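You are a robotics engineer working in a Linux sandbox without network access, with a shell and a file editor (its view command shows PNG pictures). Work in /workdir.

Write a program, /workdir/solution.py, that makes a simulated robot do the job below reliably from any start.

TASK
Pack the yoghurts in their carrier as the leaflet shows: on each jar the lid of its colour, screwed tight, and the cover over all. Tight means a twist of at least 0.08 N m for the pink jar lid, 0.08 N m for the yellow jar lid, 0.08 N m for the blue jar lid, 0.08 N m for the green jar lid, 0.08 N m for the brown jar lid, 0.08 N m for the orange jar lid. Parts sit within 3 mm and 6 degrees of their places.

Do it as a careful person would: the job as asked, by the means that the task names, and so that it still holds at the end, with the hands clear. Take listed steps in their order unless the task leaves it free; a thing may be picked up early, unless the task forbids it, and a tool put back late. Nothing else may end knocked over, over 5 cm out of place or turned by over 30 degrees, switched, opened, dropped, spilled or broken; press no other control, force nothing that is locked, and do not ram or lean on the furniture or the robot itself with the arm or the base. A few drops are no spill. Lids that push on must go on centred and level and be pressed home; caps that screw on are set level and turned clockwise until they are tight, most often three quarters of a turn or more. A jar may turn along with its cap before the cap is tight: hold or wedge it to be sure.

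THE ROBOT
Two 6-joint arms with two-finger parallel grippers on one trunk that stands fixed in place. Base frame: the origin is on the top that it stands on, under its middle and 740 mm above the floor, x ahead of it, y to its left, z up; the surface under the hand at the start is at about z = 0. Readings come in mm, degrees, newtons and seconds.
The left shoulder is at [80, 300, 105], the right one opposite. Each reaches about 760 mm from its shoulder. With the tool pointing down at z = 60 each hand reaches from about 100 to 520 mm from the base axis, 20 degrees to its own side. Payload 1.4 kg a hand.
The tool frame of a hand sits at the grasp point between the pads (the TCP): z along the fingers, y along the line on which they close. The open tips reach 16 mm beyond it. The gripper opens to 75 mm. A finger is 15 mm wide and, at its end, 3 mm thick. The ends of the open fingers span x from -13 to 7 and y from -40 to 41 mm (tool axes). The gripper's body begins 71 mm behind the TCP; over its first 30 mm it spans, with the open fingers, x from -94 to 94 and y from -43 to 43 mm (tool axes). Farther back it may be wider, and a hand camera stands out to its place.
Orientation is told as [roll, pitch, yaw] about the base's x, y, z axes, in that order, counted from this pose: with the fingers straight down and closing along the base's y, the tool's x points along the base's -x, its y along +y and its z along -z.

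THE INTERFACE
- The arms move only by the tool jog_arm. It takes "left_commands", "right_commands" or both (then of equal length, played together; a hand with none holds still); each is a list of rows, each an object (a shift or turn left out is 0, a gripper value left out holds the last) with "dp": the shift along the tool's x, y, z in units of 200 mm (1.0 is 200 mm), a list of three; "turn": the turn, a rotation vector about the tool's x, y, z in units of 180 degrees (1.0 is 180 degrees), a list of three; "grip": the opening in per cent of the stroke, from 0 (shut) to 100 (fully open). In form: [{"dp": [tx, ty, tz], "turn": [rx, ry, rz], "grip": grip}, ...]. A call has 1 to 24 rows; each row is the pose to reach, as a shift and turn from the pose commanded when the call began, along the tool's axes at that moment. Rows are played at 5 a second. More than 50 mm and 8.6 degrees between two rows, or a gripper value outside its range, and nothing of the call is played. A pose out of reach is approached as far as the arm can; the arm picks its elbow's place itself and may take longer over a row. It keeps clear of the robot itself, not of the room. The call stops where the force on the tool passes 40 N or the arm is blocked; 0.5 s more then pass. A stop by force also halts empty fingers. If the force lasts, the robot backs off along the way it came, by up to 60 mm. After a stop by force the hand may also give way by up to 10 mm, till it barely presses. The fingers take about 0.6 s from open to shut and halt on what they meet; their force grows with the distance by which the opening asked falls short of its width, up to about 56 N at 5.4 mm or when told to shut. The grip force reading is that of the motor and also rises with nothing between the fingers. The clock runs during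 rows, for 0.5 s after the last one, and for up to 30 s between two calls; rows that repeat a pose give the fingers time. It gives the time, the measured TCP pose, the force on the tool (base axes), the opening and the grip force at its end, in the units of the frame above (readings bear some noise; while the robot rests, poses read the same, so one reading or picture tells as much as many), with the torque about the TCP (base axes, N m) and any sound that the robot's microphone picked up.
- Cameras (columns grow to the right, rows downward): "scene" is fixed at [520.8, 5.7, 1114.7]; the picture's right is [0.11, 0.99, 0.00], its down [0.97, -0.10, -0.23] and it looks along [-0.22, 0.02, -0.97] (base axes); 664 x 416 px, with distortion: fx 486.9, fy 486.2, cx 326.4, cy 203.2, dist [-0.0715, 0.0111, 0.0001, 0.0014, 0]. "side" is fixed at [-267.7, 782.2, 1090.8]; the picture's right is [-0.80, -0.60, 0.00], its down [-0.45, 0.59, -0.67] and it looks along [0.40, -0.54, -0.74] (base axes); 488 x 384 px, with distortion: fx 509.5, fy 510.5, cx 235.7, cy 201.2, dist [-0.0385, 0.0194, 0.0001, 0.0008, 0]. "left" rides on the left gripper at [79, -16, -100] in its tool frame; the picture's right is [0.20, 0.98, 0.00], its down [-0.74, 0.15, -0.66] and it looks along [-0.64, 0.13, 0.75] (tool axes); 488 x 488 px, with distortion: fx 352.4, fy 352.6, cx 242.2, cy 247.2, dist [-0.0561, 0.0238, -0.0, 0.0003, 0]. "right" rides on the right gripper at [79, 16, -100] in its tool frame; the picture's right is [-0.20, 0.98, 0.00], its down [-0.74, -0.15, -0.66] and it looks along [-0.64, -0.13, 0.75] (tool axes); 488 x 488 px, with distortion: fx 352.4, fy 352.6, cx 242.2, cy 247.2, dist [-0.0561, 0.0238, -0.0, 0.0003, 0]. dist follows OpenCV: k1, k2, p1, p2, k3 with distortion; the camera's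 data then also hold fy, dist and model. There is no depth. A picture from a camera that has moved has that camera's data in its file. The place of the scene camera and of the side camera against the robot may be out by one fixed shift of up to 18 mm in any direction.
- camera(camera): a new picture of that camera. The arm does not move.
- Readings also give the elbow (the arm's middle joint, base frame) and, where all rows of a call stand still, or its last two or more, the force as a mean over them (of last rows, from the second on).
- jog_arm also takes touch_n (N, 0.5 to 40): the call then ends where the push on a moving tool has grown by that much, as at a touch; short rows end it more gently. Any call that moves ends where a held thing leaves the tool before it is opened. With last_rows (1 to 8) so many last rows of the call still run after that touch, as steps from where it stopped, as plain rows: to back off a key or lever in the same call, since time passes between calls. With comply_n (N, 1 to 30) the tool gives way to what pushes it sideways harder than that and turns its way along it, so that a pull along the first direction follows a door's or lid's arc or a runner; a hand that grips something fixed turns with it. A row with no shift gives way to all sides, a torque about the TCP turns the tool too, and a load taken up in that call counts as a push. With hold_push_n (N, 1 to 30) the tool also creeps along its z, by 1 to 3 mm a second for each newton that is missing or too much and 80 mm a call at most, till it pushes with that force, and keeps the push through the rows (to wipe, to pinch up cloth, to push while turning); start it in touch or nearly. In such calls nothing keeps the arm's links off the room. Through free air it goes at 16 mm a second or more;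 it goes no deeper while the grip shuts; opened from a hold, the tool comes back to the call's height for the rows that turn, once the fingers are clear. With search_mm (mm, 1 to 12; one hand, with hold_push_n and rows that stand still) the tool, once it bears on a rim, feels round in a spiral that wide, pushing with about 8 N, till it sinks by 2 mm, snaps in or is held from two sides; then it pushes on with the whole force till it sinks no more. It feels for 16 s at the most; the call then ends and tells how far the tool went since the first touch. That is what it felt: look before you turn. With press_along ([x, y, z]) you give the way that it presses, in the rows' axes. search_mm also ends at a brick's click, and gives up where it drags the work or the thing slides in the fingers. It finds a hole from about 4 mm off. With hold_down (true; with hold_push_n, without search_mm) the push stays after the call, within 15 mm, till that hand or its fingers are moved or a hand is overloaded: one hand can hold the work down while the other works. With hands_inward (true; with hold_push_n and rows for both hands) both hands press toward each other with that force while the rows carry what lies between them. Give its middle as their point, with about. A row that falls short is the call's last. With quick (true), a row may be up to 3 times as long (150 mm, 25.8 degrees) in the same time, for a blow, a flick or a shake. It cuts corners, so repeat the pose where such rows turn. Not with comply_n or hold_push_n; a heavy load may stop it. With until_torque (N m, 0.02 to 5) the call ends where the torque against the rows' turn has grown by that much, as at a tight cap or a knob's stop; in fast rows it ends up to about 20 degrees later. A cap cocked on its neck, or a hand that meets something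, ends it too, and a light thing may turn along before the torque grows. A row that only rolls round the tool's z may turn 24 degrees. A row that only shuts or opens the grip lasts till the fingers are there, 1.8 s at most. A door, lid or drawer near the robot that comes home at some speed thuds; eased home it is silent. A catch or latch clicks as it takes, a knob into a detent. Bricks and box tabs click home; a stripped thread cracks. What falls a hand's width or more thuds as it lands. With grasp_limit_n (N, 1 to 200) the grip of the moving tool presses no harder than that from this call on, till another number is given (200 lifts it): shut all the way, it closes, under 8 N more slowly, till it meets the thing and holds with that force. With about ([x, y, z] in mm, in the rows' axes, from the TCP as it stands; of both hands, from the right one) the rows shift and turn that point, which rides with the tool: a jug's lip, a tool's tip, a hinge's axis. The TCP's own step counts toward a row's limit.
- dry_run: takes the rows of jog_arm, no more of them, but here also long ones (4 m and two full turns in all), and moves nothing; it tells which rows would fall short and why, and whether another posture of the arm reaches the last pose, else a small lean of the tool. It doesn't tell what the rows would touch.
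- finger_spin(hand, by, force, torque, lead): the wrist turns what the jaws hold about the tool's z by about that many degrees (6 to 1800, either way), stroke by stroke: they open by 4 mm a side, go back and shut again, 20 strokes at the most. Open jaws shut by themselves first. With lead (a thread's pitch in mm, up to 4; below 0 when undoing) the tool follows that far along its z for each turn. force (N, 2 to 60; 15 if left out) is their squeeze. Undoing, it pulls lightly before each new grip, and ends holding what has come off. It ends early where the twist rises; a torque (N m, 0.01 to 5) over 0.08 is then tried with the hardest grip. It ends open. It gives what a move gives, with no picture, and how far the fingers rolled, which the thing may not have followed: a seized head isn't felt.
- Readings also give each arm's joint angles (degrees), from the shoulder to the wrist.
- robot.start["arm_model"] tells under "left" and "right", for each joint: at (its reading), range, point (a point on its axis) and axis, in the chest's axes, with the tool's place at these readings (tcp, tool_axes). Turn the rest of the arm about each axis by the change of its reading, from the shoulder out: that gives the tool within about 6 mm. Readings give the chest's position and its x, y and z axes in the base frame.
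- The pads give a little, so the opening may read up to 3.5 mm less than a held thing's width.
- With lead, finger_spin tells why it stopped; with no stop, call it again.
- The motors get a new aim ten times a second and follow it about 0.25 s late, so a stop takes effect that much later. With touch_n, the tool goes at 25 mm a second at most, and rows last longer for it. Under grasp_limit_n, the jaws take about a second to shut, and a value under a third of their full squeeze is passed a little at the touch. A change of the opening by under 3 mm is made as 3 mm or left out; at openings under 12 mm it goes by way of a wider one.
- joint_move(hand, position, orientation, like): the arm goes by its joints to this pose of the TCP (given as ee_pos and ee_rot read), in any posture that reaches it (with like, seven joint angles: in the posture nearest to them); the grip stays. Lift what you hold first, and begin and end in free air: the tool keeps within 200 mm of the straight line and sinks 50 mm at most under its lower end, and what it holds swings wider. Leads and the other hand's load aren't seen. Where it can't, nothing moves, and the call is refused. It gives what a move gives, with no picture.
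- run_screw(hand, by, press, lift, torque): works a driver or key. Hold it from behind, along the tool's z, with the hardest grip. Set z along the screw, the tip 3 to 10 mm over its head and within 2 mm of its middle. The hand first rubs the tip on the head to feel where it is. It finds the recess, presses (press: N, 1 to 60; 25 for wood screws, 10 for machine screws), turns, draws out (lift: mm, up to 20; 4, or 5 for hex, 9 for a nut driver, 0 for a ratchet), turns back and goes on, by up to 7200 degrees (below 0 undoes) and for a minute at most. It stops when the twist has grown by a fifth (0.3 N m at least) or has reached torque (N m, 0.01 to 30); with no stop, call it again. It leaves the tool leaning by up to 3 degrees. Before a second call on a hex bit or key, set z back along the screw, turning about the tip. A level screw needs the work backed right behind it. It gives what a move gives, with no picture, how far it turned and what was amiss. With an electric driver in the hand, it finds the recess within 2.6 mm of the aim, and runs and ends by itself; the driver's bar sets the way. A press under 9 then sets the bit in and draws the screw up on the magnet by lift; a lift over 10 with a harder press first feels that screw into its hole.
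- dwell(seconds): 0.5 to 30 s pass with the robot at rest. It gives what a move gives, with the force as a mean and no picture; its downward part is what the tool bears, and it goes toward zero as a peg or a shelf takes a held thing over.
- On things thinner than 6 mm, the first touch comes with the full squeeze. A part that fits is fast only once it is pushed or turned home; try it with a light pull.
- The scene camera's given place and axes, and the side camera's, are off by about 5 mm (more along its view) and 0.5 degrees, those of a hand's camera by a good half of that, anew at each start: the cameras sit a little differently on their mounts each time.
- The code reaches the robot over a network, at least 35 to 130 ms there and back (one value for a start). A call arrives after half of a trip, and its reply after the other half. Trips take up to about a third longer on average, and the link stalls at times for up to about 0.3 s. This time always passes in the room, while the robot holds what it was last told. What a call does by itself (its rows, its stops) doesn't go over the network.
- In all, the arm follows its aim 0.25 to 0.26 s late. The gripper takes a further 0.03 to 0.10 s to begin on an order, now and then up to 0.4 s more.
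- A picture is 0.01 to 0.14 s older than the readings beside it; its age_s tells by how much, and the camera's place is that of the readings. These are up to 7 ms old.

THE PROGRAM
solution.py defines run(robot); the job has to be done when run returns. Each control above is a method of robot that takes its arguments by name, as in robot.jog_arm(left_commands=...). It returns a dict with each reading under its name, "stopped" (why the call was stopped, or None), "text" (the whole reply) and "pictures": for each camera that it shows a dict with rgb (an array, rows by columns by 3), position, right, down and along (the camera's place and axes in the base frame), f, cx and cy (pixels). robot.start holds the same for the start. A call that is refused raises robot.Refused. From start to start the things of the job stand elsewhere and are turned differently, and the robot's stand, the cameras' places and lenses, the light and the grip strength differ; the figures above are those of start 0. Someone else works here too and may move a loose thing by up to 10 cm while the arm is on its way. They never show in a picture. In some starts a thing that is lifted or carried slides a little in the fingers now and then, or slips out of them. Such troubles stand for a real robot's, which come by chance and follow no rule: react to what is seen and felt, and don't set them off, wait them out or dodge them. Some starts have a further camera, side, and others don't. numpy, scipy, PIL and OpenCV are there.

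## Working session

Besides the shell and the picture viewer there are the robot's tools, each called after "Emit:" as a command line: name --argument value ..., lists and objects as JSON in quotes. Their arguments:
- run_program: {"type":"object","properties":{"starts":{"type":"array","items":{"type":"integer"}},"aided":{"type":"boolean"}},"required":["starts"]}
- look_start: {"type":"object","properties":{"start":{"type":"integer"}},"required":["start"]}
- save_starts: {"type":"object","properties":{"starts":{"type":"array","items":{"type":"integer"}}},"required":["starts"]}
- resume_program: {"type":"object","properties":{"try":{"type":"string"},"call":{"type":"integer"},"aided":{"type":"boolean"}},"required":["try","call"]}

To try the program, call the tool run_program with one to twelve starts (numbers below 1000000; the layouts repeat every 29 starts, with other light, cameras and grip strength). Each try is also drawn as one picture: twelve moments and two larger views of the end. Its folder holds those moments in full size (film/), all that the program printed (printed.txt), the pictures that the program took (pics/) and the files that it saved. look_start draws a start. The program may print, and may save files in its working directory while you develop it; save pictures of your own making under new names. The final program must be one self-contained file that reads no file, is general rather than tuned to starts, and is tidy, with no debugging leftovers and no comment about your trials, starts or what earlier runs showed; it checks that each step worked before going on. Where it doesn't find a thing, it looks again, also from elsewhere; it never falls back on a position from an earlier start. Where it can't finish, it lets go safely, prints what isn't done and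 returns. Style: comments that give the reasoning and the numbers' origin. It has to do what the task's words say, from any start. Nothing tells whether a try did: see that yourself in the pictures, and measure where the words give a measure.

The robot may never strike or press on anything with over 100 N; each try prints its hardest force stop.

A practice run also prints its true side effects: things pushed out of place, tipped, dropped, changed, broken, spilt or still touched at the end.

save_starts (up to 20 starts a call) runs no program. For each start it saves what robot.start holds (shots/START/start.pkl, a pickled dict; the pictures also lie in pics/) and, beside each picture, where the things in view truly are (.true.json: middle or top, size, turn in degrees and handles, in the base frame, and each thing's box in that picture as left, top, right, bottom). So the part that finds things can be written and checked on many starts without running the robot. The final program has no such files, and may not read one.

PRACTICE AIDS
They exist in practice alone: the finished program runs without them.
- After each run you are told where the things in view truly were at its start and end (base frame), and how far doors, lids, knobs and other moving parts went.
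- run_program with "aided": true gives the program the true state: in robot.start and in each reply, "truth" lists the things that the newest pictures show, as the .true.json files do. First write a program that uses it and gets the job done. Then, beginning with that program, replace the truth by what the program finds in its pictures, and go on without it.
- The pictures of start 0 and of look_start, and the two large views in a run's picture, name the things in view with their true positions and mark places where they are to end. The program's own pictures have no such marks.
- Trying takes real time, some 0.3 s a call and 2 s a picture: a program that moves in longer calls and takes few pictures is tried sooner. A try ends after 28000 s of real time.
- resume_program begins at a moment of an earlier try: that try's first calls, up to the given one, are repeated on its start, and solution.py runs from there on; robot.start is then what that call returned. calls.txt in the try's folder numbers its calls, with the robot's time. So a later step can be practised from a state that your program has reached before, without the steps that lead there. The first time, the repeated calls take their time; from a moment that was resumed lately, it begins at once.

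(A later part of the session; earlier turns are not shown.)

```bash
cd /workdir && cat src/55_table.py src/60_plan.py
```

```text
# ---------------------------------------------------------------- seeing the table, the board and the cover

class Mosaic:
    """A level grid over the table, on which all views are laid over each other."""

    def __init__(self, z, cell):
        self.corner, self.cell = np.array([60., -600.]), cell
        x, y = np.meshgrid(np.arange(60, 720, cell), np.arange(-600, 600, cell), indexing='ij')
        self.points = np.stack([x, y, np.full_like(x, z)], -1)

    def layers(self, views, image):
        """For each view its image on the grid, NaN where it shows nothing."""
        layers = []
        for view in views:
            pixels = view.project(self.points)
            shows = (sample(view.free, pixels) > .9) & (norm(self.points - view.at[:3, 3]) < 560)
            layers.append(np.where(shows, sample(image(view), pixels), np.nan))
        return np.array(layers, np.float32)

    def read(self, values, points):
        return sample(values, (points[..., 1::-1] - self.corner[::-1]) / self.cell)


def quantile(layers, share):
    """The quantile of the layers that show each cell."""
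    count = np.isfinite(layers).sum(0)
    return np.take_along_axis(np.sort(layers, 0), (np.maximum(count - 1, 0) * share + .5).astype(int)[None], 0)[0]


def see_board(views):
    """Cork and table have one colour, but the board's rim is a line on which all views agree, and the table's grain
    runs from side to side while the cork has none."""
    mosaic = Mosaic(2 * BOARD_HALF[2], 2.5)
    layers = mosaic.layers(views, lambda view: view.lightness)
    wood = (quantile(mosaic.layers(views, lambda view: view.blueness), .5) < -.1).astype(np.uint8)
    wood = cv2.erode(wood, np.ones((5, 5)))     # the leaflets' feet are such lines too, but white on one side
    slopes = [wood * np.nan_to_num(np.minimum(abs(quantile(np.gradient(layers, axis=k), .5)), .15)) for k in (1, 2)]
    across, along = (cv2.blur(np.minimum(slope, .06) ** 2, (9, 3)) for slope in slopes)
    grain = wood * ((across - along) / (across + along + 1e-4) - .4)
    offsets, fits = np.arange(-160, 161), []
    for yaw in np.arange(-10, 10.1, .5):
        frame, score, middle = shift(370, 0, BOARD_HALF[2]) @ turn(2, yaw), 0, np.zeros(3)
        for k, weight in (0, .1), (1, .05):
            points = np.zeros((2, len(offsets), 100, 3))
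            points[..., k] = (offsets + [[-BOARD_HALF[k]], [BOARD_HALF[k]]])[..., None]
            points[..., 1 - k] = np.linspace(-.9, .9, 100) * BOARD_HALF[1 - k]
            rims, grains = (mosaic.read(image, carry(frame, points)).mean(2) for image in (slopes[k], grain))
            fit = np.sqrt(rims).sum(0)          # both rims must show
            fit += weight * sum(np.sign(d) * np.roll(grains[0] - grains[1], d) for d in (-18, -8, 8, 18))
            score, middle[k] = score + fit.max(), offsets[fit.argmax()]
        fits.append((score, frame @ shift(*middle)))
    return max(fits, key=lambda fit: fit[0])[1]


def see_leaflets(views, board):
    """The feet of the two leaflets: lines beyond the board at which the wood ends."""
    mosaic = Mosaic(0, 2.5)
    blueness = np.clip(quantile(mosaic.layers(views, lambda view: view.blueness), .3), -.35, -.1)
    gone, yaw = combinations(np.arange(0, 170, 2), np.arange(-6, 7))
    line, feet = np.outer(np.linspace(-190, 190, 60), (0, 1, 0)), []
    for side in -220, 220:
        frames = shift(board[0, 3] + BOARD_HALF[0] + gone, board[1, 3] + side) @ turn(2, yaw)
        steps = sum(np.sign(d) * mosaic.read(blueness, carry(frames, line + (d, 0, 0))) for d in (-15, -4, 4, 15))
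        feet.append(frames[np.argmax(np.nan_to_num(steps).mean(1))])
    return feet


def see_right_edge(views):
    """The robot is bolted square to the table. At both side edges the wood ends, in a line on which all views agree.
    The colour alone would not do, as the wall looks like wood where it lies in a warm shadow."""
    mosaic = Mosaic(0, 2.5)
    blueness = np.clip(quantile(mosaic.layers(views, lambda view: view.blueness), .3), -.35, 0)
    slope = np.minimum(abs(quantile(np.gradient(mosaic.layers(views, lambda view: view.lightness), axis=2), .5)), .15)
    edges, score = np.arange(-540., -380, 2), 0
    for across, outward in (0, -1), (TABLE_WIDTH, 1):
        lines = carry(shift(y=edges + across), np.outer(np.linspace(80, 560, 80), (1, 0, 0)))
        steps = sum(np.sign(d) * mosaic.read(blueness, lines + (0, d * outward, 0)) for d in (-15, -4, 4, 15))
        score += (np.nan_to_num(steps) + 4 * np.nan_to_num(mosaic.read(slope, lines))).mean(1)
    return edges[np.argmax(score)]


def box_silhouette(box, at, view, spacing):
    """Points on the edges of a box that bound it in the view, their directions, and the way to its middle."""
    camera, parts = carry(inv(at @ box.at), view.at[None, :3, 3])[0], []
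    for axis, first, second in itertools.product(range(3), (-1, 1), (-1, 1)):
        i, j = (axis + 1) % 3, (axis + 2) % 3
        if (first * camera[i] > box.half[i]) != (second * camera[j] > box.half[j]):
            points = np.zeros((max(int(2 * box.half[axis] / spacing), 2), 3))
            points[:, axis] = np.linspace(3 - box.half[axis], box.half[axis] - 3, len(points))
            points[:, i], points[:, j] = first * box.half[i], second * box.half[j]
            parts.append((carry(box.at, points), np.tile(np.eye(3)[axis], (len(points), 1)), -unit(points)))
    return map(np.concatenate, zip(*parts))


def bar_edges(at, view, weight):
    creamy = view.cached('creamy', lambda: view.lightness - 2 * view.blueness)
    return Edges(*box_silhouette(COVER_BAR, at, view, 4), creamy, .06, weight)


def cover_outline(at, view):
    """The cover is a clear blue box with a white bar on top."""
    return [Edges(*box_silhouette(COVER_BODY, at, view, 7), view.blueness, .03), bar_edges(at, view, .7)]


def hovering_outline(carrier):
    """In front of the carrier, the step from wood to white could pass for the cover's edge. So there only what is
    bluer than white counts. The cover's rounded edges make it look a millimetre smaller all round."""
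    def outline(at, view):
        points, along, inward = box_silhouette(Prism(COVER_BODY.at, COVER_BODY.half - (1, 1, .2)), at, view, 7)
        over = hidden(view, view.on_level(view.project(carry(at, points)), 0), [Prism(carrier, CARRIER_HALF + 7)])
        bluer = view.cached('bluer', lambda: np.clip(view.blueness, -.05, .15))
        return [Edges(points[over], along[over], inward[over], bluer, .02, .5),
                Edges(points[~over], along[~over], inward[~over], view.blueness, .03), bar_edges(at, view, 1.3)]
    return outline


def level_prior(degrees):
    return lambda poses: np.degrees(poses[:, :2, 2]) / degrees


def fit_cover(guess, views, reaches=(10, 7, 4, 2.5, 1.5), prisms=()):
    """The share of the cover's outline that is there, and its pose."""
    at, support = snap(guess, views, cover_outline, reaches, level_prior(1.5), prisms)
    on_steps, seen = support.sum(0)
    return on_steps / (seen + 15), at


def see_cover(views, room, carrier):
    """At the level of its top the cover is bluish in every view, and what lies round it is not."""
    mosaic = Mosaic(78, 5.)
    blue = (np.clip(quantile(mosaic.layers(views, lambda view: view.blueness), .25), -.3, 0) + .15) / .15
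    blue[Prism(carrier, CARRIER_HALF + (0, 0, 60)).distance(mosaic.points) < 0] = -.5
    below = mosaic.points.reshape(-1, 3) * (1, 1, 0)
    blue[Prism(room.board, BOARD_HALF + (40, 30, 20)).distance(below).reshape(blue.shape) > 0] = 0      # floor, wall
    blue = np.nan_to_num(blue)
    grid = np.stack(np.meshgrid(*[np.arange(-34, 35) * mosaic.cell] * 2, indexing='ij'), -1)
    guesses = []
    for yaw in range(-180, 0, 4):
        outside = (abs(grid @ rot(2, yaw)[:2, :2]) - COVER_HALF[:2]).max(-1)
        match = cv2.filter2D(blue, -1, np.select([outside < -25, outside < 0, outside < 20], [.4, 1, -1.], 0),
                             borderType=cv2.BORDER_CONSTANT)
        guesses.append((match.max(), yaw, below[match.argmax()]))
    fits, tried = [], []
    for _, yaw, middle in sorted(guesses, key=lambda guess: -guess[0]):
        if len(tried) < 8 and all(abs(wrap(yaw - other, 180)) > 10 for other in tried):
            tried.append(yaw)
            guess = shift(*middle[:2], 2 * BOARD_HALF[2] + COVER_HALF[2]) @ turn(2, yaw)
            shown = [sample(view.free, view.project(carry(guess, TOP_RIM[0]))).mean() * sharpness(view, middle)
                     for view in views]
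            fits.append(fit_cover(guess, [views[k] for k in np.argsort(shown)[-5:]], (16, 10, 7, 4, 2.5, 1.5)))
    return max(fits, key=lambda fit: fit[0])


# ---------------------------------------------------------------- choosing grasps and regrasps

STANDOFF = 55.                                  # a hand comes and goes along its fingers, from and to this far back
LID_TIGHT, LID_LOOSE = 32.5, 37.                # the height of a lid's middle over its jar's, as measured
JAR_SEAT = POCKET_FLOOR + JAR_HALF[2]
REGRASP = 2.                                    # what setting a thing down and taking it anew costs
MAKESHIFT = REGRASP + 2.                        # and so with a grasp that is askew or shallow


def by_the_tips(pitch, depth):
    """Tool poses, pitched about the closing line, that have the origin between the pads and the tips' lowest
    corner so far below it."""
    angle = np.radians(pitch)
    return turn(1, pitch) @ pose(DOWN) @ shift(-1.5, 0, (depth - 5.5 * abs(np.sin(angle))) / np.cos(angle) - 16)


class Grasps:
    """The ways to hold a kind of thing: tool poses in its frame, each of which may be turned by its period."""

    def __init__(self, poses, costs, opening, force):
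        self.poses, self.costs, self.opening, self.force = poses, costs, opening, force


def jar_grasps():
    """By two flat sides, at any pitch. High up the fingers clear the carrier; near the middle the weight twists
    least. The camera should see the band from the side."""
    pitch, height = combinations(np.arange(-135, 136, 15), (16, 4))
    poses = shift(z=height) @ turn(1, pitch) @ pose(DOWN)
    sideways = abs(unit(carry(poses, np.array([[79., 0, -100]]))[:, 0] - BAND_Z * UP)[:, 0])
    costs = 1.5 * crowding(sideways, .55) + np.sin(np.radians(pitch)) ** 2 * (.6 + height / 50)
    return Grasps(poses, costs, 68., 45.)


def lid_grasps():
    pitch = np.arange(-60, 41, 10)
    return Grasps(by_the_tips(pitch, 5.5), (pitch / 45) ** 2, 66., 15.)


def cover_grasps():
    """Across the bar or along it, pitched no more than leaves the camera and the fingers over the cover's top."""
    pitch, yaw = combinations(np.arange(-42, 31, 6), (0, 90))
    return Grasps(COVER_BAR.at @ turn(2, yaw) @ by_the_tips(pitch, 7.5), (pitch / 45) ** 2 + yaw / 200, 75., 30.)


def makeshift_jar_grasps():
    """Askew to its sides, over its corners, anywhere along it or by the tips only: the pads' friction holds it."""
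    roll, skew, pitch, height, back = combinations(np.arange(-30, 46, 15), np.arange(-24, 25, 12),
                                                   np.arange(-150, 151, 15), (16, 4, -10, -22), (0, 9))
    poses = shift(z=height) @ turn(2, roll) @ turn(0, skew) @ turn(1, pitch) @ pose(DOWN) @ shift(z=-back)
    play = gaps(place_balls(poses, hand_balls(1, FULL_OPENING)), SHAPES['jar']).min(1)
    costs = (2 * crowding(play, 12) + (skew / 24) ** 2 + .5 * abs(np.sin(np.radians(2 * roll))) +
             (height / 30) ** 2 + back / 12)
    return Grasps(poses[play > 4], costs[play > 4], FULL_OPENING, 30.)


def makeshift_lid_grasps():
    """In finer steps, and askew by less than the 18 degrees of its diagonal, over which it would flip."""
    yaw, skew, pitch = combinations((0, 7.5), np.arange(-12, 13, 6), np.arange(-70, 71, 5))
    poses = turn(2, yaw) @ turn(0, skew) @ by_the_tips(pitch, 5.5)
    return Grasps(poses, (pitch / 50) ** 2 + (skew / 12) ** 2, 66., 15.)


GRASPS = {'jar': jar_grasps(), 'lid': lid_grasps(), 'cover': cover_grasps()}
MAKESHIFTS = {'jar': makeshift_jar_grasps(), 'lid': makeshift_lid_grasps(), 'cover': GRASPS['cover']}


def opening_for(thing, grip):
    return (GRASPS if thing.askew(grip) < 5 else MAKESHIFTS)[thing.kind].opening


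def seat_of(thing):
    """Where a thing belongs, in the carrier's frame."""
    if thing.kind == 'cover':
        return shift(z=LEDGE + COVER_HALF[2])
    return shift(*POCKETS[thing.colour], JAR_SEAT + (LID_TIGHT if thing.kind == 'lid' else 0))


def variants(thing, places, grasps):
    """Tool poses by place, grasp and turn of the thing."""
    turns = turn(2, np.arange(0, 360, PERIODS[thing.kind]))
    return places[:, None, None] @ (turns @ grasps[:, None])


# How high over its seat each kind is lined up: a centimetre over the carrier, the jar's mouth or the lids.
HOVER = {'jar': 41., 'lid': 22., 'cover': 68.}
BACKING_OUT = (0, 0), (0, 25), (0, STANDOFF)


def way_costs(room, arm, thing, tools, stations, opening):
    """How awkward each tool pose is, with the stations (so far up, so far back) on the way to it; inf if it won't do."""
    flat = tools.reshape(-1, 4, 4)
    costs, alive = np.zeros(len(flat)), np.flatnonzero(flat[:, 2, 2] < -.45)
    for up, back in stations:
        q = arm.solve(shift(z=up) @ flat[alive] @ shift(z=-back))
        gap = room.clearance(arm, q, opening, ignore=[thing], grasping=True)
        costs[alive] = np.maximum(costs[alive], 3 * crowding(gap, 14) + 1.5 * crowding(arm.slack(q), 9))
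        alive = alive[gap > 1.5]
    result = np.full(len(flat), np.inf)
    result[alive] = costs[alive]
    return result.reshape(tools.shape[:-2])


def stroke_steps(costs):
    """For each turn of a lid's grasp, by how many further steps it can be turned clockwise."""
    ahead = np.array([np.roll(costs, k, -1) < 2 for k in range(1, 13)])
    return np.cumprod(ahead, 0).sum(0)


def seat_costs(room, arm, thing, seat, grasps):
    """Costs by grasp and turn of packing a thing. A lid must be turned by a sixth at least before it is let go,
    and fingers that slant a lot hold too little of it."""
    tools = variants(thing, seat[None], grasps)[0]
    hover = HOVER[thing.kind]
    costs = way_costs(room, arm, thing, tools, (*BACKING_OUT, (hover / 2, 0), (hover + 4, 0)),
                      62. if thing.kind == 'jar' else GRASPS[thing.kind].opening)
    if thing.kind == 'lid':
        steps = stroke_steps(way_costs(room, arm, thing, tools, BACKING_OUT, GRASPS['lid'].opening))
        costs += np.where(steps >= 4, 2 * crowding(steps, 10), np.inf)
        costs += 3 * (np.maximum(180 - tilt(tools) - 38, 0) / 12) ** 2
    return costs


def free_places(room, thing):
    """Poses in which the thing could rest on the board or the table, at a number of well spread spots."""
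    spots = np.array(combinations(np.arange(165., 520, 12.5), np.arange(-380., 381, 12.5), [0.])).T
    spots = spots[np.all([norm((spots - arm.base)[:, :2]) > 190 for arm in room.arms], 0)]
    spots[:, 2], to_rim = room.floor_under(spots)
    others = room.fixtures() + [prism for other in room.things if other is not thing and other.at is not None
                                for prism in other.prisms()]
    radius = {'jar': 46, 'lid': 26, 'cover': 75}[thing.kind]
    space = np.min([prism.distance(spots + 8 * UP) for prism in others], 0) - radius
    good = (space > 15) & (to_rim > radius) & ((spots[:, 2] > 0) | (thing.kind != 'cover'))
    spots, worth, chosen = spots[good], np.minimum(space[good], 70), []
    while len(chosen) < 22 and worth.max(initial=0) > 0:
        chosen.append(spots[np.argmax(worth)])
        worth[norm(spots - chosen[-1]) < 55] = 0
    if thing.kind == 'jar':
        rests = np.r_[shift(z=JAR_HALF[2]) @ turn(2, np.arange(0, 90, 18)),
                      shift(z=JAR_HALF[0]) @ turn(2, np.arange(0, 360, 24)) @ turn(1, 90),
                      shift(z=JAR_HALF[2]) @ turn(2, [0, 45]) @ turn(1, 180)]
    else:
        rests = shift(z=[LID_HALF]) if thing.kind == 'lid' else shift(z=COVER_HALF[2]) @ turn(2, np.arange(0, 180, 15))
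    places = (pose(p=np.reshape(chosen, (-1, 1, 3))) @ rests).reshape(-1, 4, 4)
    return places[gaps(place_balls(places, BALLS[thing.kind]), others).min(1, initial=AMPLE) > 12]


class Plan:
    """The cheapest way for a thing to its seat, by up to two stops on the table. A jar that lies or leans has to be
    stood up in steps, and what one arm can take only the other may be able to pack.

    Without a seat, the thing only has to get away from a place. After a setback, chance shuffles the costs."""

    def __init__(self, room, thing, seat, setbacks=0, away_from=(0, 0, 1000)):
        self.room, self.thing, self.seat, self.away_from = room, thing, seat, away_from
        self.grasps = GRASPS[thing.kind]
        self.random, self.doubt = np.random.default_rng(setbacks), min(.6 * setbacks, 3)
        self.places = self.values = self.by_stop = None
        self.direct = np.full((len(room.arms), len(self.grasps.poses)), np.inf)
        if seat is not None:
            self.direct = np.array([seat_costs(room, arm, thing, seat, self.grasps.poses).min(-1) for arm in room.arms])

    def costs(self, arm, places, grasps, opening):
        return way_costs(self.room, arm, self.thing, variants(self.thing, places, grasps), BACKING_OUT, opening)

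    def shuffled(self, costs):
        return costs + self.doubt * self.random.random(costs.shape)

    def weigh_stops(self):
        """What remains to be paid after each possible stop, and for each arm and grasp by way of the best one."""
        if self.places is None:
            self.places = free_places(self.room, self.thing)
            costs = np.array([self.costs(arm, self.places, self.grasps.poses, self.grasps.opening).min(-1)
                              for arm in self.room.arms])
            onward = self.direct
            for _ in range(2):
                if self.seat is None:
                    onward = 8 * crowding(norm(self.places[:, :3, 3] - self.away_from), 300)[:, None]
                    self.values = (costs + onward).min((0, 2))
                else:
                    self.values = (costs + (onward + self.grasps.costs)[:, None]).min((0, 2)) + REGRASP
                self.values += 2 * REGRASP * (tilt(self.places) > 135)      # on its head only for want of a choice
                self.by_stop = (costs + self.values[:, None]).min(1, initial=np.inf)
                onward = np.minimum(self.direct, self.by_stop)

    def stop_costs(self, arm, grip):
        """Costs by stop and turn for a thing in this grip. A stop that leads nowhere still beats none."""
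        self.weigh_stops()
        costs = self.costs(arm, self.places, inv(grip)[None], opening_for(self.thing, grip))[:, 0]
        return costs + np.minimum(self.values, 50)[:, None]

    def costs_here(self, grasps):
        """Costs by arm, grasp and turn of taking the thing where it lies. What is like a failed try costs more."""
        arms, tools = self.room.arms, variants(self.thing, self.thing.at[None], grasps.poses)[0]
        costs = np.array([way_costs(self.room, arm, self.thing, tools, BACKING_OUT, grasps.opening) for arm in arms])
        for arm, tool in self.thing.tried:
            unlike = ((tools - tool)[..., :3, :] / [.6, .6, .6, 30]) ** 2
            costs[arms.index(arm)] += 1.5 * np.exp(-unlike.sum((-1, -2)))
        return costs + grasps.costs[:, None]

    def cheapest(self, costs, grasps):
        """The few cheapest choices: cost, arm and grasp."""
        costs = self.shuffled(costs)
        order = np.unravel_index(np.argsort(costs, None)[:min(np.isfinite(costs).sum(), 15)], costs.shape)
        return [(costs[k, grasp, turned], self.room.arms[k], turn(2, PERIODS[self.thing.kind] * turned) @ grasps.poses[grasp])
                for k, grasp, turned in zip(*order)]

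    def pick(self):
        """The arm and its grasp, or None."""
        here = self.costs_here(self.grasps)
        total = here + self.direct[..., None]
        if total.min() > here.min() + REGRASP + .5:
            self.weigh_stops()
            total = here + np.minimum(self.direct, self.by_stop)[..., None]
        choices = self.cheapest(total, self.grasps)
        if total.min() + self.doubt > MAKESHIFT + 1:
            makeshifts = MAKESHIFTS[self.thing.kind]
            choices += [(cost + MAKESHIFT - REGRASP + self.best_stop(arm, inv(grasp))[0], arm, grasp)
                        for cost, arm, grasp in self.cheapest(self.costs_here(makeshifts), makeshifts)]
        for cost, arm, grasp in sorted(choices, key=lambda choice: choice[0]):
            if np.isfinite(cost) and (norm(self.thing.at[:2, 3] - arm.base[:2]) > 260 or arm.would_go(
                    self.thing.at @ grasp @ shift(z=[-STANDOFF, -25, 3]), opening_for(self.thing, inv(grasp)))):
                return arm, grasp
        return None

    def best_stop(self, arm, grip):
        """The cost and the pose of the best stop for a thing in this grip. If it is so askew, or has swung so far in
        the fingers, that it can't be set down flat anywhere, it is set on an edge, from which it settles."""
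        square = self.thing.squared(grip)
        swung = pose(p=square[:3, 3]) @ turn(1, [12, -12, 24, -24]) @ pose(square[:3, :3])
        for flat in grip, square, *swung:
            costs, off = self.shuffled(self.stop_costs(arm, flat)), norm(untwist(inv(flat) @ grip)[3:])
            if np.isfinite(costs).any() and off < 31:
                stop, turned = np.unravel_index(np.argmin(costs), costs.shape)
                at = self.places[stop] @ turn(2, PERIODS[self.thing.kind] * turned) @ inv(flat) @ grip
                edge = SHAPES[self.thing.kind][0].half[0] * np.sin(np.radians(off))
                return costs.min() + off / 4, shift(z=edge) @ at
        return np.inf, None

    def place(self, arm, may_pack=True):
        """Whether the held thing goes to its seat, and the pose that it is to get, which is None if there is none."""
        cost, at = np.inf, None
        if may_pack and self.seat is not None:
            costs = self.shuffled(seat_costs(self.room, arm, self.thing, self.seat, inv(arm.grip)[None])[0])
            cost, at = costs.min(), self.seat @ turn(2, PERIODS[self.thing.kind] * np.argmin(costs))
        if cost > REGRASP + .5 + self.doubt:
            stop_cost, stop = self.best_stop(arm, arm.grip)
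            if stop_cost <= cost:
                return False, stop
        return True, at
```

```bash
cd /workdir && cat src/70_look.py src/75_track.py
```

```text
# ---------------------------------------------------------------- moving about and looking

class Observer:
    """Moves the arms through free air and keeps the room up to date with what their cameras see."""

    def __init__(self, robot):
        self.link, self.room = Link(robot), Room()
        self.arms = self.room.arms = [Arm(self.link, 'left'), Arm(self.link, 'right')]
        self.carrier, self.cover = Thing('carrier'), Thing('cover')
        self.jars = {colour: Thing('jar', colour) for colour in POCKETS}
        self.lids = {colour: Thing('lid', colour) for colour in POCKETS}
        self.room.things = [self.carrier, self.cover, *self.jars.values(), *self.lids.values()]
        self.lens = {}                          # for each arm a view that stands for any taken with open fingers
        self.sightings, self.watched_from = [], []

    def free_arms(self):
        return [arm for arm in self.arms if not arm.held]

    def shoot(self, arm):
        picture = self.link.call('camera', camera=arm.name)['pictures'][arm.name]
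        blockers = [prism for other in self.arms for prism in (other.trunk(other.q) if other is arm else other.prisms(other.q))]
        view = View(arm, picture, blockers)
        self.notice(view)
        return view

    def travel(self, arm, q, opening=None):
        """Takes an arm to these joint angles, after the other one has made way."""
        for other in self.arms:
            if other is not arm:
                self.park(other)
        self.move(arm, q, opening)

    def move(self, arm, q, opening=None):
        if np.isnan(q).any():
            raise Trouble(f'a pose is out of the {arm.name} arm\'s reach')
        path = route(self.room, arm, arm.clamp(q), max(arm.width, opening or 0))
        if path is None:
            raise Trouble(f'the {arm.name} arm has no free way')
        arm.follow(path[1:], 30. if arm.held else 40., opening)
        arm.find_aim()

    def park(self, arm):
        if not arm.parked and not arm.has_cover:
            self.move(arm, PARKED)

    def viewpoints(self, arm, targets, distances):
        """Joint angles from which the arm can safely look at one of the targets, with a cost for each."""
        q = arm.solve(np.concatenate([sweet_poses(arm, target, distances) for target in targets]))
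        q = q[arm.slack(q) > 1]
        q = q[altitude(arm, q) > SAFE_HEIGHT]
        gap = self.room.clearance(arm, q, FULL_OPENING)
        return q[gap > 14], (crowding(gap, AMPLE) + .3 * crowding(arm.slack(q), 8))[gap > 14]

    def in_sight(self, arm, q, points, ignore=()):
        """For each row of joint angles and each point: whether it would show, and the way from it to the camera."""
        lens = self.lens[arm]
        tool, shoulder, elbow = skeleton(arm.base, q)[:3]
        camera = tool @ lens.eye
        roomy = lens.cached('roomy', lambda: cv2.erode(lens.free, np.ones((21, 21))))
        shows = sample(roomy, lens.pixels(carry(inv(camera), points))) > .5
        way = camera[:, None, :3, 3] - points
        row, point = np.nonzero(shows)
        steps = np.minimum([20, 40, 65, 95, 130, 170, 220, 280], norm(way[row, point])[:, None])
        probes = points[point, None] + unit(way[row, point])[:, None] * steps[..., None]
        offset, upper = probes - shoulder[row, None], unit(elbow - shoulder)[row, None]
        along = np.clip((offset * upper).sum(-1, keepdims=True), 0, UPPER_ARM)
        balls = np.concatenate([probes, np.zeros(probes.shape[:-1] + (1,))], -1)
        clear = gaps(balls, self.room.obstacles(arm, ignore) + arm.pedestal()) > 6
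        shows[row, point] = (clear & (norm(offset - along * upper) > 55)).all(1)
        return shows, way

    def look_from(self, arm, q, cost):
        """A view from the cheapest of these joint angles that the arm can get to."""
        for k in np.argsort(cost)[:4]:
            try:
                self.travel(arm, q[k], FULL_OPENING)
            except Trouble as trouble:
                print(trouble)
                continue
            return self.shoot(arm)
        return None

    def wake(self):
        """The hands start just over the things, so they first rise."""
        for arm in self.arms:
            self.lens[arm] = self.shoot(arm)
            arm.follow([arm.q + [0, -14, 0, 0, 0, 0]], opening=FULL_OPENING)
            arm.find_aim()

    def note_carrier(self, view, search=True):
        at = see_carrier(view, self.carrier.at, search=search) if view else None
        if at is not None:
            self.sightings.append((view, inv(view.at) @ at))
            self.carrier.at = at
        return at is not None

    def recalibrate(self, views=()):
        self.carrier.at = calibrate(self.arms, self.sightings)
        for arm in self.arms:
            arm.landmark = self.carrier.at
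        for view in (*self.lens.values(), *views):
            view.update()

    def find_carrier(self, arm):
        for x, y in (360, 30), (470, 60), (340, -130), (340, 190), (240, 20), (480, -150), (480, 220):
            q, cost = self.viewpoints(arm, [(x, y, 48)], (320, 380))
            slant = angle_between(arm.forward(q)[:, :3, 3] - (x, y, 48), UP)
            if self.note_carrier(self.look_from(arm, q, cost + (slant / 25) ** 2 + (norm(q - arm.q) / 150) ** 2)):
                return True
        return False

    def calibrate_on_carrier(self):
        """Views of the carrier with the wrist turned every way tell the joints' offsets from the camera's."""
        views = []
        for arm in self.arms:
            if self.carrier.at is None and not self.find_carrier(arm):
                continue
            for lean, roll, distance, slant in ((0, 0, 300, 36), (0, 85, 230, 24), (35, 30, 220, 45),
                                                (0, 0, 220, 60), (-35, -30, 220, 45), (0, -85, 230, 24)):
                top = carry(self.carrier.at, CARRIER_TOP * UP[None])
                q, cost = self.viewpoints(arm, top, (200, 230, 260, 300, 360))
                way = (arm.forward(q) @ told_eye(arm.side))[:, :3, 3] - top
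                cost += (((q[:, 4] - lean) / 14) ** 2 + ((q[:, 5] - roll) / 30) ** 2 +
                         ((norm(way) - distance) / 60) ** 2 + ((angle_between(way, UP) - slant) / 20) ** 2)
                views.append(self.look_from(arm, q, cost))
                if not self.note_carrier(views[-1]):
                    self.find_carrier(arm)
        if len(self.sightings) < 4:
            raise Trouble('the carrier was not found')
        views = [view for view in views if view]
        self.recalibrate(views)
        return views

    def sweep(self, cells, looks=1.6, earlier=()):
        """Takes a few views in which each of the cells shows about so many times, and yields them one by one."""
        def worth(arm, q):
            shows, way = self.in_sight(arm, q, cells)
            slant = np.interp(angle_between(way, UP), (10, 28, 48, 68), (.4, 1, 1, 0))      # bands show from the side
            return shows * np.minimum(1, 340 / norm(way)) ** 2 * slant

        need = np.full(len(cells), looks)
        for view in earlier:
            need -= .5 * worth(view.arm, (view.q_read + view.arm.offsets)[None])[0]
        random, pool = np.random.default_rng(len(self.sightings) + int(self.link.readings['time'])), []
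        for arm in self.free_arms():
            own = cells[norm((cells - arm.base)[:, :2]) < 620]
            if len(own):
                targets = own[random.permutation(len(own))[:40]]
                q, cost = self.viewpoints(arm, targets, (220, 290, 350, 410))
                picked = random.permutation(len(q))[:900]
                pool += zip([arm] * len(picked), q[picked], 1 / (1 + .3 * cost[picked]), worth(arm, q[picked]))
        chosen = []
        while pool and len(chosen) < 20:
            need = np.maximum(need, 0)
            gains = [share * (np.minimum(seen, need) * need).sum() for _, _, share, seen in pool]
            if max(gains) < min(2.5, .1 * len(cells)):
                break
            chosen.append(pool.pop(int(np.argmax(gains))))
            need -= chosen[-1][3]
        for arm in sorted(self.arms, key=lambda a: -abs(a.q - PARKED).max()):
            todo = [q for owner, q, _, _ in chosen if owner is arm]
            while todo:
                q = todo.pop(int(np.argmin([norm(q - arm.q) for q in todo])))
                view = self.look_from(arm, q[None], [0])
                if view:
                    yield view

    def table_cells(self):
        x, y = combinations(np.arange(90, 601, 42.5), np.arange(-420, 461, 40))
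        return np.c_[x, y, np.full(len(x), 25.)]


# ---------------------------------------------------------------- knowing where the things are

class Tracker(Observer):
    """Finds the things, and checks in every picture that they are still where they were."""

    def in_the_way(self, *but):
        """Prisms round the things that may hide something, a little lean so that they spare their own edges."""
        prisms = [prism for thing in self.room.things if thing.at is not None and thing not in but
                  for prism in thing.prisms(less=2.5)]
        return prisms + [prism for arm in self.arms if arm.held not in but for prism in arm.load_prisms(arm.q)]

    def survey(self):
        self.wake()
        views = self.calibrate_on_carrier()
        for view in self.sweep(self.table_cells(), earlier=list(views)):
            views.append(view)
            self.note_carrier(view, search=False)
        self.recalibrate(views)
        self.sightings.clear()
        self.room.board = see_board(views)
        self.room.leaflets, self.room.right_edge = see_leaflets(views, self.room.board), see_right_edge(views)
        self.find([thing for thing in self.room.things if thing.at is None], views)

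    def resting(self, thing, at):
        """A prior for a thing that seems to stand flat, or None. Only on the board's rim is a slight tilt real."""
        floor, to_rim = (value[0] for value in self.room.floor_under(at[None, :3, 3]))
        height = floor + {'jar': JAR_HALF[2], 'lid': LID_HALF, 'cover': COVER_HALF[2]}[thing.kind]
        if tilt(at) > (14 if to_rim > 36 else 8) or at[2, 3] > height + 14:
            return None
        spread = 2.5 if to_rim > 6 else 12
        return lambda poses: np.c_[np.degrees(poses[:, :2, 2]), (poses[:, 2, 3] - height) / spread]

    def track(self, thing, views):
        """Updates a loose thing's pose, if the last of these views shows it about where it was."""
        prisms = self.in_the_way(thing)
        at, share = refit(thing, thing.at, views, self.resting(thing, thing.at), prisms)
        if share > .45:
            thing.at, thing.doubted = thing.alike(at, thing.at), False
        return share > .45

    def packed(self):
        return [thing for thing in self.room.things if thing.seat is not None]

    def laden_outline(self, at, view):
        """What is packed hides some of the carrier's edges, but has edges of its own."""
        parts = [edges for thing in self.packed() for edges in moved_edges(outline_of(thing), at, thing.seat, view)]
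        for edges in parts:
            edges.weight *= .5
        return carrier_outline(at, view) + parts

    def put_carrier(self, at):
        self.carrier.at = at
        for thing in self.packed():
            thing.at = at @ thing.seat

    def track_carrier(self, view):
        """Refines the carrier's pose from whatever shows of it, and tells whether nothing speaks against it.

        From one posture to the next an arm finds it within 1.5 mm and half a degree of the same place."""
        arm = view.arm
        self.put_carrier(arm.landmark)
        at, support = snap(arm.landmark, [view], self.laden_outline, (7, 5, 3, 2, 2),
                           staying_near(arm.landmark, 1.5, .5), self.in_the_way(self.carrier))
        on_steps, seen = support[0]
        if on_steps < .45 * (seen - 15):
            return False
        self.put_carrier(at)
        arm.landmark = arm.landmark @ twist(untwist(inv(arm.landmark) @ at) * on_steps / (on_steps + 100))
        return True

    def search_carrier(self, view):
        """Looks for the carrier anywhere in a view, and tells whether it is there."""
        others = self.in_the_way(self.carrier, *self.packed())
        at = see_carrier(view, view.arm.landmark, True, outline=self.laden_outline, prisms=lambda at: others + [
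            prism for thing in self.packed() for prism in thing.prisms(at @ thing.seat, 2.5)])
        if at is None:
            return False
        moved = untwist(inv(view.arm.landmark) @ at)
        if norm(moved[:2]) > 3 or abs(moved[5]) > 1:
            for arm in self.arms:
                arm.landmark = arm.landmark @ shift(*moved[:2]) @ turn(2, moved[5])
        self.put_carrier(view.arm.landmark)
        return True

    def track_held(self, view):
        """Updates the pose of the held lid or jar in the hand, where it may have slid or swung between the pads."""
        arm, thing = view.arm, view.arm.held
        across, play = (thing.side_held(arm.grip), 1.5) if arm.holds_squarely else (arm.grip[1, :3], 8)

        def colour_at(grips, loops):
            return np.array(loops[thing.kind].overlap(loop_pose(thing, view.tool @ grips), view, thing.colour))

        def size(grips):
            return (norm(arm.grip[:3, 3] - view.eye[:3, 3]) / norm(grips[..., :3, 3] - view.eye[:3, 3])) ** 2

        def fit(grip, reaches):
            def between_pads(poses):
                now = inv(view.tool) @ poses
                return np.c_[now[:, 1, 3] / 1.5, np.degrees(now[:, 1, :3] - across) / play,
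                             (now[:, :3, 3] - grip[:3, 3]) / 5, np.degrees(now[:, :3, 2] - grip[:3, 2]) / 5]

            at, share = refit(thing, view.tool @ grip, [view], between_pads, reaches=reaches, held=True)
            grip = inv(view.tool) @ at
            shown, coloured = colour_at(grip, SIDES)
            return share * coloured / (shown + 30) * min(size(grip), 1), grip

        worth, grip = fit(arm.grip, (3, 2, 1.5, 1, 1))
        if worth < .65:
            slips = np.array(combinations(*[np.arange(-21, 22, 3)] * 2, np.arange(-40, 41, 8)))
            grips = shift(slips[0], 0, slips[1]) @ pose(p=arm.grip[:3, 3]) @ turn(1, slips[2]) @ pose(arm.grip[:3, :3])
            gain = size(grips) * ([-.5, 1] @ (colour_at(grips, SIDES) + colour_at(grips, LOOPS)))
            gain -= [1, 1, .25] @ slips ** 2 / 12
            worth += .03
            for count in range(24):
                best = np.argmax(gain)
                gain[[1, 1, .2] @ (slips - slips[:, [best]]) ** 2 < 50] = -np.inf
                worth, grip = max((worth, grip), fit(grips[best], (4, 3, 2, 1, 1)), key=lambda fit: fit[0])
                if worth > .72 - count / 200:
                    break
        if norm(untwist(inv(grip) @ arm.grip)[:5]) > 3:         # the prior has held it back
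            worth, grip = max((worth - .05, grip), fit(grip, (3, 2, 1, 1)), key=lambda fit: fit[0])
        if worth > .5:
            arm.grip = thing.alike(grip, arm.grip)
        return worth > .5

    def track_cover(self, view, guess, swing_axis=None):
        """The pose of the cover over the carrier, or None. The guess rests on the other arm's calibration, and
        the cover may have swung between that arm's pads."""
        def fit(start):
            at, support = snap(start, [view], hovering_outline(self.carrier.at), (10, 7, 4, 2.5, 1.5, 1.5),
                               staying_near(start, 4, 1.5), self.in_the_way(self.cover))
            return support[0, 0] / (support[0, 1] + 6), at

        share, at = fit(guess)
        if share < .65 and swing_axis is not None:
            swings = swing_axis @ shift(*combinations((-10, 0, 10), [0], (0, 7))) @ turn(1, np.c_[[-12, -6, 0, 6, 12]])
            fits = [fit(start) for start in (swings @ inv(swing_axis) @ guess).reshape(-1, 4, 4)]
            share, at = max([(share + .05, at)] + fits, key=lambda fit: fit[0])
        return at if share > .45 else None

    def notice(self, view):
        """Doubts the things that should show plainly in this view and don't."""
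        for thing in self.room.things if self.room.board is not None else ():
            if thing.at is None or thing.seat is not None or thing.doubted or thing.doubts > 1:
                continue
            if norm(thing.at[:3, 3] - view.at[:3, 3]) > 400:
                continue
            prisms = self.in_the_way(thing)
            if thing.kind in LOOPS:
                at, loop = loop_pose(thing, thing.at), LOOPS[thing.kind]
                shown, coloured = loop.overlap(at, view, thing.colour)
                gone = shown > 450 and coloured < .2 * shown and not hidden(view, carry(at, loop.ring[::4]), prisms).any()
            else:
                outline = cover_outline if thing is self.cover else carrier_outline
                on_steps, seen = snap(thing.at, [view], outline, (5, 3, 1.5), level_prior(2), prisms)[1][0]
                gone = seen > (50 if thing is self.cover else 120) and on_steps < .4 * seen
            if gone:
                thing.doubt()

    def look_closely(self, place, thing, unlike=(), arm=None):
        """A view of a thing at a place, from a side unlike the given camera positions, by this arm if it can."""
        large = thing.kind not in LOOPS
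        points = sunflower(12) * 125 + np.outer(np.resize([-45, 45], 12), UP) if large else sunflower(12) * 42
        points = place + np.r_[np.zeros((1, 3)), points]
        axis = UP if thing.at is None else thing.at[:3, 2]
        options = []
        for candidate in self.free_arms():
            q, cost = self.viewpoints(candidate, [place], (260, 310, 360) if large else (180, 215, 250, 300, 360))
            if len(q):
                shows, way = self.in_sight(candidate, q, points, [thing])
                cost += 10 * (1 - shows.mean(1)) + (norm(way[:, 0]) / (260 if large else 170)) ** 2
                cost += 4 * crowding(np.sin(np.radians(angle_between(way[:, 0], axis))), .7)
                cost += sum(3 * crowding(angle_between(way[:, 0], camera - place), 45) for camera in unlike)
                options.append((candidate, q, cost + (norm(q - candidate.q) / 200) ** 2 + 2 * (candidate is not arm)))
        for option in sorted(options, key=lambda option: option[2].min()):
            view = self.look_from(*option)
            if view:
                return [view]
        return []

    def look_twice(self, place, thing, arm=None):
        views = self.look_closely(place, thing, arm=arm)
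        return views + self.look_closely(place, thing, [view.at[:3, 3] for view in views], arm)

    def weigh_mouth(self, jar, at, views):
        """The pose with the mouth at the end that all looks so far speak for. A good look is worth about 0.06."""
        jar.evidence = min(jar.evidence + mouth_up(jar.colour, loop_pose(jar, at), views) * min(len(views), 2), .3)
        at, jar.evidence = at if jar.evidence >= 0 else upended(at), abs(jar.evidence)
        return at

    def accept(self, thing, worth, at, views):
        if worth <= .35:
            return False
        if thing is not self.cover:
            views = best_views(views, at[:3, 3], thing.colour)
        if thing.kind == 'jar':
            along = 0 if thing.at is None else thing.at[:3, 2] @ at[:3, 2]
            if abs(along) < .85:
                thing.evidence = .1 * (tilt(at) < 65)
            at = self.weigh_mouth(thing, upended(at) if along <= -.85 else at, views)
        thing.at = at
        self.track(thing, views)
        thing.doubted = worth < .5
        return True

    def identify(self, things, views):
        """Finds these things in the views. Places that have a missing colour but no clear shape get a closer look."""
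        if self.cover in things:
            self.accept(self.cover, *see_cover(views, self.room, self.carrier.at), views[-1:])
        unclear = []
        for colour in POCKETS:
            pair = self.lids[colour], self.jars[colour]

            def missing():
                return [thing for thing in pair if thing in things and thing.at is None]

            def known():
                return [thing for thing in pair if thing.at is not None]

            for place in colour_places(views, colour, self.room, known) if missing() else ():
                worth, at, thing = max(((*find_pot(thing, place, views), thing) for thing in missing()),
                                       key=lambda fit: fit[0])
                if not self.accept(thing, worth, at, views):
                    unclear.append((place, pair))
                if not missing():
                    break
        for place, pair in unclear:
            missing = [thing for thing in pair if thing in things and thing.at is None]
            close = self.look_twice(place, missing[0]) if missing else []
            known = [thing for thing in pair if thing.at is not None]
            for place in colour_places(close, pair[0].colour, self.room, lambda: known):
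                worth, at, thing = max(((*find_pot(thing, place, close), thing) for thing in missing),
                                       key=lambda fit: fit[0])
                if self.accept(thing, worth, at, close):
                    break

    def find(self, things, views=(), near=None):
        """Looks for things: in the given views, near a place, and then all over the table, twice."""
        for thing in things:
            thing.at, thing.doubted = None, False
        cells = self.table_cells()
        areas = [cells, cells] if near is None else [cells[norm((cells - near)[:, :2]) < 150], cells, cells]
        views = list(views)
        while True:
            if views:
                self.identify([thing for thing in things if thing.at is None], views)
            if not areas or all(thing.at is not None for thing in things):
                return
            views = list(self.sweep(areas.pop(0), 2.))

    def find_carrier_again(self):
        tried, self.carrier.doubted = [], False
        for way in 0, 0, 100, 100, 100:
            place = self.carrier.at[:3, 3] + way * rot(2, 120 * len(tried))[:, 0]
            for view in self.look_closely(place, self.carrier, tried):
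                if self.search_carrier(view):
                    return
                tried.append(view.at[:3, 3])
        raise Trouble('the carrier was not found again')

    def locate(self, thing, arm=None, unlike=()):
        """Makes sure of a loose thing's pose by looking at it anew, and gives the views that show it."""
        for _ in range(2):
            if thing.at is None:
                self.find([thing])
            if thing.at is None:
                break
            before = thing.at
            views = self.look_closely(before[:3, 3], thing, unlike, arm)
            sure = views and not thing.doubted and (thing.kind != 'jar' or tilt(before) < 30)
            if sure and self.track(thing, views) and norm(untwist(inv(before) @ thing.at)) < 9:
                return views
            views += self.look_closely(before[:3, 3], thing, [view.at[:3, 3] for view in views], arm)
            if views:
                fit = fit_cover(before, views) if thing is self.cover else find_pot(thing, before[:3, 3], views)
                if self.accept(thing, *fit, views):
                    thing.doubted = False
                    thing.doubts *= norm((thing.at - before)[:3, 3]) < 15
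                    return views
            self.find([thing], views, before[:3, 3])
            if thing.at is not None and norm((thing.at - before)[:3, 3]) < 10:          # it is just hard to see
                thing.doubted = False
                return views
        thing.losses += 1
        raise Trouble(f'the {thing.name} was not found')

    def review(self):
        """Looks after the things that are in doubt."""
        for thing in self.room.things:
            if thing.doubted and thing is self.carrier:
                self.find_carrier_again()
            elif thing.doubted and thing.at is not None:
                self.locate(thing)
```

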